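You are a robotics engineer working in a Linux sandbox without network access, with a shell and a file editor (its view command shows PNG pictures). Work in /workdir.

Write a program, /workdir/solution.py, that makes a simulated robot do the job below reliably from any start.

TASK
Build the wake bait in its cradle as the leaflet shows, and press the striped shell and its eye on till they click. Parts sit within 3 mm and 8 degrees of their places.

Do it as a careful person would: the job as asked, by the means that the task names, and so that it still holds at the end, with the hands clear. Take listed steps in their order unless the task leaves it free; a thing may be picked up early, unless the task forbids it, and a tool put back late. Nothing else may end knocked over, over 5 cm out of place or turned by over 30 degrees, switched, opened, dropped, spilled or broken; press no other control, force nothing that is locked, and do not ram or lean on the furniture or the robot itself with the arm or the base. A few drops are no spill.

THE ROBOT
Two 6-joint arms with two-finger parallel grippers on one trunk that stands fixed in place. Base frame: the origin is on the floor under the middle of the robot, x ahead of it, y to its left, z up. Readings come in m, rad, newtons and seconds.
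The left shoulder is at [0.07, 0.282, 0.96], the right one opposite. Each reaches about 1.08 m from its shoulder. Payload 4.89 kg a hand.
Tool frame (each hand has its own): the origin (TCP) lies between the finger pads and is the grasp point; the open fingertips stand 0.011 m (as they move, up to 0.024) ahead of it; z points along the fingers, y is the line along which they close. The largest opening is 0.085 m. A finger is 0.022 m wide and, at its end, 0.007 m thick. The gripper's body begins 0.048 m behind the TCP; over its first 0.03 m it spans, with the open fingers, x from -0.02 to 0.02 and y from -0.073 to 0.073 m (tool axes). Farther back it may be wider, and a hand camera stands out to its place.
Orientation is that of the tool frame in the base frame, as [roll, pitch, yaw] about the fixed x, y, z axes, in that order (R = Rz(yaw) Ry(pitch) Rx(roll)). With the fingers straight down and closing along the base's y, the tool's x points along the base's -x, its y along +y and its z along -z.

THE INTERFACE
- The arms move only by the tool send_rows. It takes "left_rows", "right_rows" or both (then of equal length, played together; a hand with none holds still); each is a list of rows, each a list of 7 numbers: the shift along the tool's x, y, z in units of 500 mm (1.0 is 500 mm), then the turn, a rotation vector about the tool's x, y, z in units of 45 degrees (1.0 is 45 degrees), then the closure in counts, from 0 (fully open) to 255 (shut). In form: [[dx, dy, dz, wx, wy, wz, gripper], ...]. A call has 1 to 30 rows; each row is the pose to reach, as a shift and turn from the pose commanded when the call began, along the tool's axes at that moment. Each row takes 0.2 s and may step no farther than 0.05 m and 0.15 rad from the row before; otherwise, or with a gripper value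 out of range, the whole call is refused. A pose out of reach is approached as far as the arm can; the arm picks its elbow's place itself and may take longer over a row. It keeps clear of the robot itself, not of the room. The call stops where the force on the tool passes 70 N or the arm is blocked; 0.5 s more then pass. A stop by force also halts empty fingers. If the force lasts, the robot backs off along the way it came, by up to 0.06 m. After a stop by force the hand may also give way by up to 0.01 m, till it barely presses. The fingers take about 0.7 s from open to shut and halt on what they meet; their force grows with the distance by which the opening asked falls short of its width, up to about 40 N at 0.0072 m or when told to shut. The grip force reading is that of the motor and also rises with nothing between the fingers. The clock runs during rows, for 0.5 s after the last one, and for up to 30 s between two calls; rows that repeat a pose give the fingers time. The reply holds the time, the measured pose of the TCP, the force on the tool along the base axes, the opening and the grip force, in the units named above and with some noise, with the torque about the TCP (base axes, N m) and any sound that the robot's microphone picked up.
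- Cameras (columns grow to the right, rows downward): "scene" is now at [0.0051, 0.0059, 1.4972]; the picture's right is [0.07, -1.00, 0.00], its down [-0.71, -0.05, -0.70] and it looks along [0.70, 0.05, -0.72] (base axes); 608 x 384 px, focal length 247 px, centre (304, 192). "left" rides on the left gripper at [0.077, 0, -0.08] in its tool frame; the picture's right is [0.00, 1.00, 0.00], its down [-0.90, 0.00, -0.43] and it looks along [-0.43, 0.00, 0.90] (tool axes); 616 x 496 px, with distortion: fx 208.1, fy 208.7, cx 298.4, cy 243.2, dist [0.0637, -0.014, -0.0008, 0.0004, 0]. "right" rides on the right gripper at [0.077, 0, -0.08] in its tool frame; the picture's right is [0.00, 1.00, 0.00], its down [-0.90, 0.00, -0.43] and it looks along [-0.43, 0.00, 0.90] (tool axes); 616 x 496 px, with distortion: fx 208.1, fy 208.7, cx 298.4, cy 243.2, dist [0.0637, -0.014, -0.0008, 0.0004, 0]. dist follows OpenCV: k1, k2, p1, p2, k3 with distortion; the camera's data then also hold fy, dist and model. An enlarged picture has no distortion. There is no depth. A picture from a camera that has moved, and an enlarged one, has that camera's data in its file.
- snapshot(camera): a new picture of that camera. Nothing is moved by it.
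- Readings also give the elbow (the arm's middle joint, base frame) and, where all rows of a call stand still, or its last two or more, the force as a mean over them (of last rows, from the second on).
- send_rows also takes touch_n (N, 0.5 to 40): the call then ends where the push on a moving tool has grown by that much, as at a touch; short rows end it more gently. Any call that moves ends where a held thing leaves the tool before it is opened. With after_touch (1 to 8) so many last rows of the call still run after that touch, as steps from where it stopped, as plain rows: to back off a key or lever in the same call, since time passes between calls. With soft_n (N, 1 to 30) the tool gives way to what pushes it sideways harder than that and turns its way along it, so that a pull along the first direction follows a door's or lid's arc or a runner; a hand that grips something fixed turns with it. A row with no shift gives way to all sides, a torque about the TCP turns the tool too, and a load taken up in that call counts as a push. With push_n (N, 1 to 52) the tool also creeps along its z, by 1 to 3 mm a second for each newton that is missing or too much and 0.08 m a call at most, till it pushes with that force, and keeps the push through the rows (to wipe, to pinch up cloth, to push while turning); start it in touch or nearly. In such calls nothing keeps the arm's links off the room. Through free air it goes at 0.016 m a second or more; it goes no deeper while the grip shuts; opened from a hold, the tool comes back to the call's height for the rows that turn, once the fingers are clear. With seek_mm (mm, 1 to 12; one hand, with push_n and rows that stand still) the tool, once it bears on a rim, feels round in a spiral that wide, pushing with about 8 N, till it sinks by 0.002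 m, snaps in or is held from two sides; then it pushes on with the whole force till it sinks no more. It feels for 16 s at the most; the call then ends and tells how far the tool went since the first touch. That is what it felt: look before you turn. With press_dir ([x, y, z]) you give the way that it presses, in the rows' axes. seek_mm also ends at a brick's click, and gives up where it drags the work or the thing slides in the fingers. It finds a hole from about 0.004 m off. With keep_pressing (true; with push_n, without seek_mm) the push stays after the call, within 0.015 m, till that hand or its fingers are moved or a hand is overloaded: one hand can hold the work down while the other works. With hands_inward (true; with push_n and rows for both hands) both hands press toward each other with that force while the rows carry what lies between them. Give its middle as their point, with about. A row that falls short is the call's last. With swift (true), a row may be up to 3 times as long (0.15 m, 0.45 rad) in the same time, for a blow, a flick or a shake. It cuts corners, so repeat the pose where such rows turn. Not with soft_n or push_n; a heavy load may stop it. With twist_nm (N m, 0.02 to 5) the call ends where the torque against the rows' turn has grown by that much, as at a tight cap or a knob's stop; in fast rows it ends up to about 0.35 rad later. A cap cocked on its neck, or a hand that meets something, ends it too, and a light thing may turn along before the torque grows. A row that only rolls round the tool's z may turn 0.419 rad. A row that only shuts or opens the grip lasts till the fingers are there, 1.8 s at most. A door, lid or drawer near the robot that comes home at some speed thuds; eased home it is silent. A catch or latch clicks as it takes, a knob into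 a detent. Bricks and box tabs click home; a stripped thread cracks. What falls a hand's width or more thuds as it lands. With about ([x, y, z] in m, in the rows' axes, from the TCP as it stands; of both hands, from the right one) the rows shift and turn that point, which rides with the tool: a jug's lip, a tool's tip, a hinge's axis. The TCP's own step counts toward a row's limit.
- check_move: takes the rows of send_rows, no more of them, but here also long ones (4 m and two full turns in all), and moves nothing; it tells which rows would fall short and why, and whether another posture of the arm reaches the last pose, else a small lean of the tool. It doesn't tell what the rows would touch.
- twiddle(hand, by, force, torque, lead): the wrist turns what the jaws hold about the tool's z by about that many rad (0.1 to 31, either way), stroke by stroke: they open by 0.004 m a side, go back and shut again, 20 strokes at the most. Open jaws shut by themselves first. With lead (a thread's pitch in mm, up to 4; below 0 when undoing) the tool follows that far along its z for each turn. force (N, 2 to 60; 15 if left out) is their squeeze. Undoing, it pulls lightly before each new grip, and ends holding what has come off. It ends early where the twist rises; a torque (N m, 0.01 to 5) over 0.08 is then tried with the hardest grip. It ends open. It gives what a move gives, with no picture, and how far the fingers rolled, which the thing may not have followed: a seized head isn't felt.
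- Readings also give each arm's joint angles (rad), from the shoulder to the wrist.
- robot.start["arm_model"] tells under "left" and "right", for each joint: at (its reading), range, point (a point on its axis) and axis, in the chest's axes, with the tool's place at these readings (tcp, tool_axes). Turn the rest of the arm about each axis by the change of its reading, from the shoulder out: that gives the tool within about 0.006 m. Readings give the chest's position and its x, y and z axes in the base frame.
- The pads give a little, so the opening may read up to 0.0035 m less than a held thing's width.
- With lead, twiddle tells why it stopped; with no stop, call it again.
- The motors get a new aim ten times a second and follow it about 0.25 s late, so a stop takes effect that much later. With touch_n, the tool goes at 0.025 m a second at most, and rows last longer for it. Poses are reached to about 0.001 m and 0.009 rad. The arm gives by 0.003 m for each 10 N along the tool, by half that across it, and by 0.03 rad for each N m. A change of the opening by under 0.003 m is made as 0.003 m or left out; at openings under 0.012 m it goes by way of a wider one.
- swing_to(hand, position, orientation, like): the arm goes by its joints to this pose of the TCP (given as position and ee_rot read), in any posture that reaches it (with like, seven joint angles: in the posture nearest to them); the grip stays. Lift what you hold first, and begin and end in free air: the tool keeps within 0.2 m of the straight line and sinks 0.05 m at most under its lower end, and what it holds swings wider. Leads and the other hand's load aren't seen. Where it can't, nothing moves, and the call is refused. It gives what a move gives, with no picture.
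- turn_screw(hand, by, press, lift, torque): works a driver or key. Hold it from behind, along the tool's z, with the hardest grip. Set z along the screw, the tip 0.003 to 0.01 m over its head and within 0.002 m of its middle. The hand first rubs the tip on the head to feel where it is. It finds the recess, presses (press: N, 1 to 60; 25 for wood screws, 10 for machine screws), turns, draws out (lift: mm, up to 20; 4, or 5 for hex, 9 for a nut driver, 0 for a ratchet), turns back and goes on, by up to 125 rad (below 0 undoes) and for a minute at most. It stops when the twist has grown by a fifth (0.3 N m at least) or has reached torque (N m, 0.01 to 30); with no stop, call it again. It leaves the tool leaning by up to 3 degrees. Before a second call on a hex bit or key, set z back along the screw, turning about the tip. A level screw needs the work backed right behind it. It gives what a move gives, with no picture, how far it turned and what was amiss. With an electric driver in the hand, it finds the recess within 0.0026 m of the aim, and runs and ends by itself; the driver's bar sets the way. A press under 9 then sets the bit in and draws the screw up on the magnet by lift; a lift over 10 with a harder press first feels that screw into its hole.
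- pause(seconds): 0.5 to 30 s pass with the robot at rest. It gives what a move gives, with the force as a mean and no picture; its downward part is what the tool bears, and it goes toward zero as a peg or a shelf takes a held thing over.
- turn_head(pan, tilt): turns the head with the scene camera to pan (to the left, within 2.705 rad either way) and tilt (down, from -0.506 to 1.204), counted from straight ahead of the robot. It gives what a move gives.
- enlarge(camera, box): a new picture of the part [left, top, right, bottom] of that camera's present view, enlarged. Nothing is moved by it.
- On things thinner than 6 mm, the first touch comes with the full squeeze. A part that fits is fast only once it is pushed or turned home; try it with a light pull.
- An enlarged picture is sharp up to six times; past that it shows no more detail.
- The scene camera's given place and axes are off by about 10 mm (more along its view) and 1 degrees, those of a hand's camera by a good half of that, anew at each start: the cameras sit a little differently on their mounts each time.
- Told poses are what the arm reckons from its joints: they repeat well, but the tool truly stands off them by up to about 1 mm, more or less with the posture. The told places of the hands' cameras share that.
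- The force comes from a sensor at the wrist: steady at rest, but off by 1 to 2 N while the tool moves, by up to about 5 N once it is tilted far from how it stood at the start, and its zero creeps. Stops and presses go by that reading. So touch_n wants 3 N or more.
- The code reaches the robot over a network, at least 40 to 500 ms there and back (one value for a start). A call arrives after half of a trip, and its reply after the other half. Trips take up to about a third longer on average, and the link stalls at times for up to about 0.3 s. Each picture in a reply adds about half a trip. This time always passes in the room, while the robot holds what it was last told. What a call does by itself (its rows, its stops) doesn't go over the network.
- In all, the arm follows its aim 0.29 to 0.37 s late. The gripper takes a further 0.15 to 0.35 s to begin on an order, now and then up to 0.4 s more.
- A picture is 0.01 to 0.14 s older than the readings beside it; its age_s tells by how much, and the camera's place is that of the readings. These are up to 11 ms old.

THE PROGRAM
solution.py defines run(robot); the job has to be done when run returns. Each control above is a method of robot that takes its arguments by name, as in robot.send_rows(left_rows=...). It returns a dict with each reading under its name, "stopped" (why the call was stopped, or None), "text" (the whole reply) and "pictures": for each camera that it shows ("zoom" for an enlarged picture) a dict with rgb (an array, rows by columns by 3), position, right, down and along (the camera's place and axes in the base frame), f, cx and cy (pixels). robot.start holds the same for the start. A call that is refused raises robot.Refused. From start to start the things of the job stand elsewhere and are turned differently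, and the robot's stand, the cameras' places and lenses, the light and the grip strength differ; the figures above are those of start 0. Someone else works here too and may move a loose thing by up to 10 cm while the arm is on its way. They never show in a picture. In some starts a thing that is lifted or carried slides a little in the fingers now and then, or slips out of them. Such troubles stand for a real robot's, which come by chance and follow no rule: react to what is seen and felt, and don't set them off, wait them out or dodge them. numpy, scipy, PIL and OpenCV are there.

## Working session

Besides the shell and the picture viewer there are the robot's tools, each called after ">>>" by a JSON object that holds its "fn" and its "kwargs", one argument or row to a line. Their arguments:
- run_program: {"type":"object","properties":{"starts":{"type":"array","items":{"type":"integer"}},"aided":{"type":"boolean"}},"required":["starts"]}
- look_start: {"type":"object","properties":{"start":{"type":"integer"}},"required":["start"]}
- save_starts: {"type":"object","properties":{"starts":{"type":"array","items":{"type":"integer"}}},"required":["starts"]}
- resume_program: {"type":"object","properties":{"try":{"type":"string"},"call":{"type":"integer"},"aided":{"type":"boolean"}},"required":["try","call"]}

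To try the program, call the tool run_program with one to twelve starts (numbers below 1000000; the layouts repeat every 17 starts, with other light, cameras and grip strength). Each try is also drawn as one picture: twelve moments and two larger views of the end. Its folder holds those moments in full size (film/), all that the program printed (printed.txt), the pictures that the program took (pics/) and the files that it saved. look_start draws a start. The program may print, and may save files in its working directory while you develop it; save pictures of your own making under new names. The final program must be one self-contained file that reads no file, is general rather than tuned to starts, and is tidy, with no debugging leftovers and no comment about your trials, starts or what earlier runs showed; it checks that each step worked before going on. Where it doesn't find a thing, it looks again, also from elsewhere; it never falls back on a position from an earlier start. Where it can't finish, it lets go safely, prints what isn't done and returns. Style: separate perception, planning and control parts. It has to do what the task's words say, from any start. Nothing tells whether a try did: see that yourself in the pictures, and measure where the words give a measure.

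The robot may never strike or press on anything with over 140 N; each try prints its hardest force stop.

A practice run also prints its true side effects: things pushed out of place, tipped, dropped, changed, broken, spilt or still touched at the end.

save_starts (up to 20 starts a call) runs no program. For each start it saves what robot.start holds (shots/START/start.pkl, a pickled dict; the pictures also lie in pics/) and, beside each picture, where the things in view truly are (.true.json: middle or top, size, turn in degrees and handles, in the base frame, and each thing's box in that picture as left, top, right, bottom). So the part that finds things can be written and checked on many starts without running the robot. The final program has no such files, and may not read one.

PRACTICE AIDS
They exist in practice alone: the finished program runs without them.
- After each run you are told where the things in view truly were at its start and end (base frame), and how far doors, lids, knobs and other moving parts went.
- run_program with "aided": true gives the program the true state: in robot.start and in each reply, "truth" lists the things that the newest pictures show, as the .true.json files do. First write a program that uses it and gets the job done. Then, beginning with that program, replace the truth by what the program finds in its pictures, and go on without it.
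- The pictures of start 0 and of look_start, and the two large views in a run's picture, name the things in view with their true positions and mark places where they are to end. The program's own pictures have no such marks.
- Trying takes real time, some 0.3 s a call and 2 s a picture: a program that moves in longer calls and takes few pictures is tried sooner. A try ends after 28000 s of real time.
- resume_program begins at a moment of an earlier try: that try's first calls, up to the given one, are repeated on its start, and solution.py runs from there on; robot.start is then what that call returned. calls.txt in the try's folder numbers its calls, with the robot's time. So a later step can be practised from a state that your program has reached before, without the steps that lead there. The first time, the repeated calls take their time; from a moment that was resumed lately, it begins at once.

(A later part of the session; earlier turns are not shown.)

View /workdir/dev/m.png

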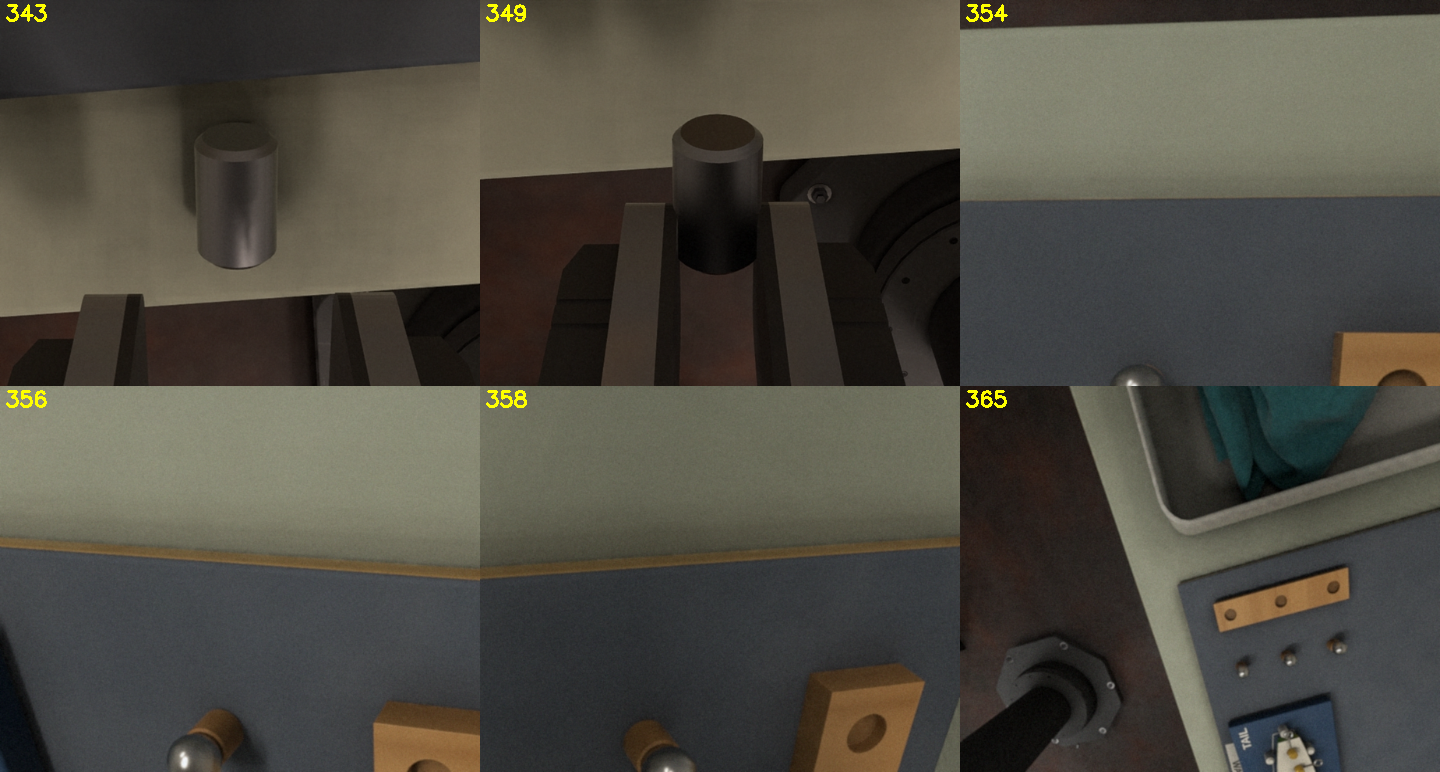

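```bash
cd /workdir && md5sum solution.py runs/046_start339/solution.py runs/047_start323/solution.py runs/048_start341/solution.py && grep -n "^import\|^from" solution.py && echo "--- prints / file access / leftovers" && grep -n -i "print(\|open(\|pickle\|truth\|np\.load\|imwrite\|sleep\|todo\|debug\|trial" solution.py; echo "--- sections"; grep -n "^# [A-Z]" solution.py; sed -n 1,22p solution.py; echo "--- results"; for d in runs/04[678]_*; do echo "$d: slips $(grep -c slipped $d/printed.txt); $(tail -1 $d/printed.txt | cut -c1-40)"; done
```

```text
2739b59b9752321569b9647211ebf3b6  solution.py
2739b59b9752321569b9647211ebf3b6  runs/046_start339/solution.py
2739b59b9752321569b9647211ebf3b6  runs/047_start323/solution.py
2739b59b9752321569b9647211ebf3b6  runs/048_start341/solution.py
6:import collections
7:import contextlib
8:import functools
9:import itertools
10:from dataclasses import dataclass, replace
12:import cv2
13:import numpy as np
14:from scipy import ndimage
15:from scipy.linalg import block_diag
16:from scipy.optimize import least_squares
17:from scipy.spatial import ConvexHull, cKDTree
18:from scipy.spatial.transform import Rotation
--- prints / file access / leftovers
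185:        rows, columns = np.nonzero(grid.footprint(apply(at, self.points)))
224:    def footprint(self, points, margin=0.0):
516:    def open(self):
782:        allowed = True if within is None else grid.footprint(view.cast(within, height))
784:            allowed &= ~grid.footprint(view.cast(area, height), 4 * MM)
790:        inside, grown = (stencil.footprint(apply(at, body), margin) for margin in (0, 15 * MM))
845:    mask = morphed((np.max(layers, 0) > 0.65) & grid.footprint(apply(board, BOARD_EDGE)), cv2.MORPH_OPEN, grid.disc(2 * MM))
1143:        return self.grid.footprint(apply(at, shape.bulk), margin)
1218:            allowed &= ~self.grid.footprint(circle(8 * MM, peg))
1221:                allowed &= ~self.grid.footprint(apply(at, loop), 3 * MM)
1230:            self.fixed[self.grid.footprint(circle(5 * MM, place(part.pose)))] = bottom + 2 * MM
2616:            print(f"Setback: {trouble}.")
2702:        print(f"Not done: {left}." if left else "The wake bait is built; the striped shell and the eye have clicked.")
2713:        print(f"Stopped: {trouble}." + ("" if job else " Nothing is built."))
--- sections
21:# Geometry
233:# Measures of the hand
306:# Measures of the kit
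354:# A shell's frame lies in its flat face, x toward the tail, y toward the back. Stations: x, half width, height.
439:# Perception: pictures
465:# Membership in a colour class, from red over green (a), green over blue (b) and brightness.
466:# All three are logarithmic and counted from the colour of the kit's board.
573:# Perception: fitting shapes to edges
756:# Perception: the bench and the large things on it
871:# Perception: the small parts
1096:# Perception: what is known of the bench
1264:# Planning: reach, clearance and paths
1427:# Planning: grips
1616:# Planning: how a part gets to its seat
1932:# Control: one arm
2061:# Control: both arms at the bench
2124:# Control: looking
2376:# Control: handling the parts
2578:# The job
"""Build the wake bait in its cradle, in the order of the leaflet.

The file has five parts: geometry and the kit's measures, perception, planning, control, and the job.
Lengths are in metres; a pose is a 4x4 matrix in the base frame unless its name says otherwise.
"""
import collections
import contextlib
import functools
import itertools
from dataclasses import dataclass, replace

import cv2
import numpy as np
from scipy import ndimage
from scipy.linalg import block_diag
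from scipy.optimize import least_squares
from scipy.spatial import ConvexHull, cKDTree
from scipy.spatial.transform import Rotation

# ======================================================================================
# Geometry
# ======================================================================================
--- results
runs/046_start326: slips 0; The wake bait is built; the striped shel
runs/046_start327: slips 0; The wake bait is built; the striped shel
runs/046_start328: slips 0; The wake bait is built; the striped shel
runs/046_start331: slips 0; The wake bait is built; the striped shel
runs/046_start339: slips 0; The wake bait is built; the striped shel
runs/046_start356: slips 0; The wake bait is built; the striped shel
runs/047_start323: slips 1; The wake bait is built; the striped shel
runs/047_start325: slips 0; The wake bait is built; the striped shel
runs/047_start330: slips 0; The wake bait is built; the striped shel
runs/047_start332: slips 0; The wake bait is built; the striped shel
runs/047_start334: slips 0; The wake bait is built; the striped shel
runs/047_start336: slips 1; The wake bait is built; the striped shel
runs/048_start329: slips 0; The wake bait is built; the striped shel
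runs/048_start333: slips 0; The wake bait is built; the striped shel
runs/048_start335: slips 0; The wake bait is built; the striped shel
runs/048_start337: slips 1; Not done: rear slug, middle ball, front 
runs/048_start338: slips 0; The wake bait is built; the striped shel
runs/048_start341: slips 0; The wake bait is built; the striped shel
```

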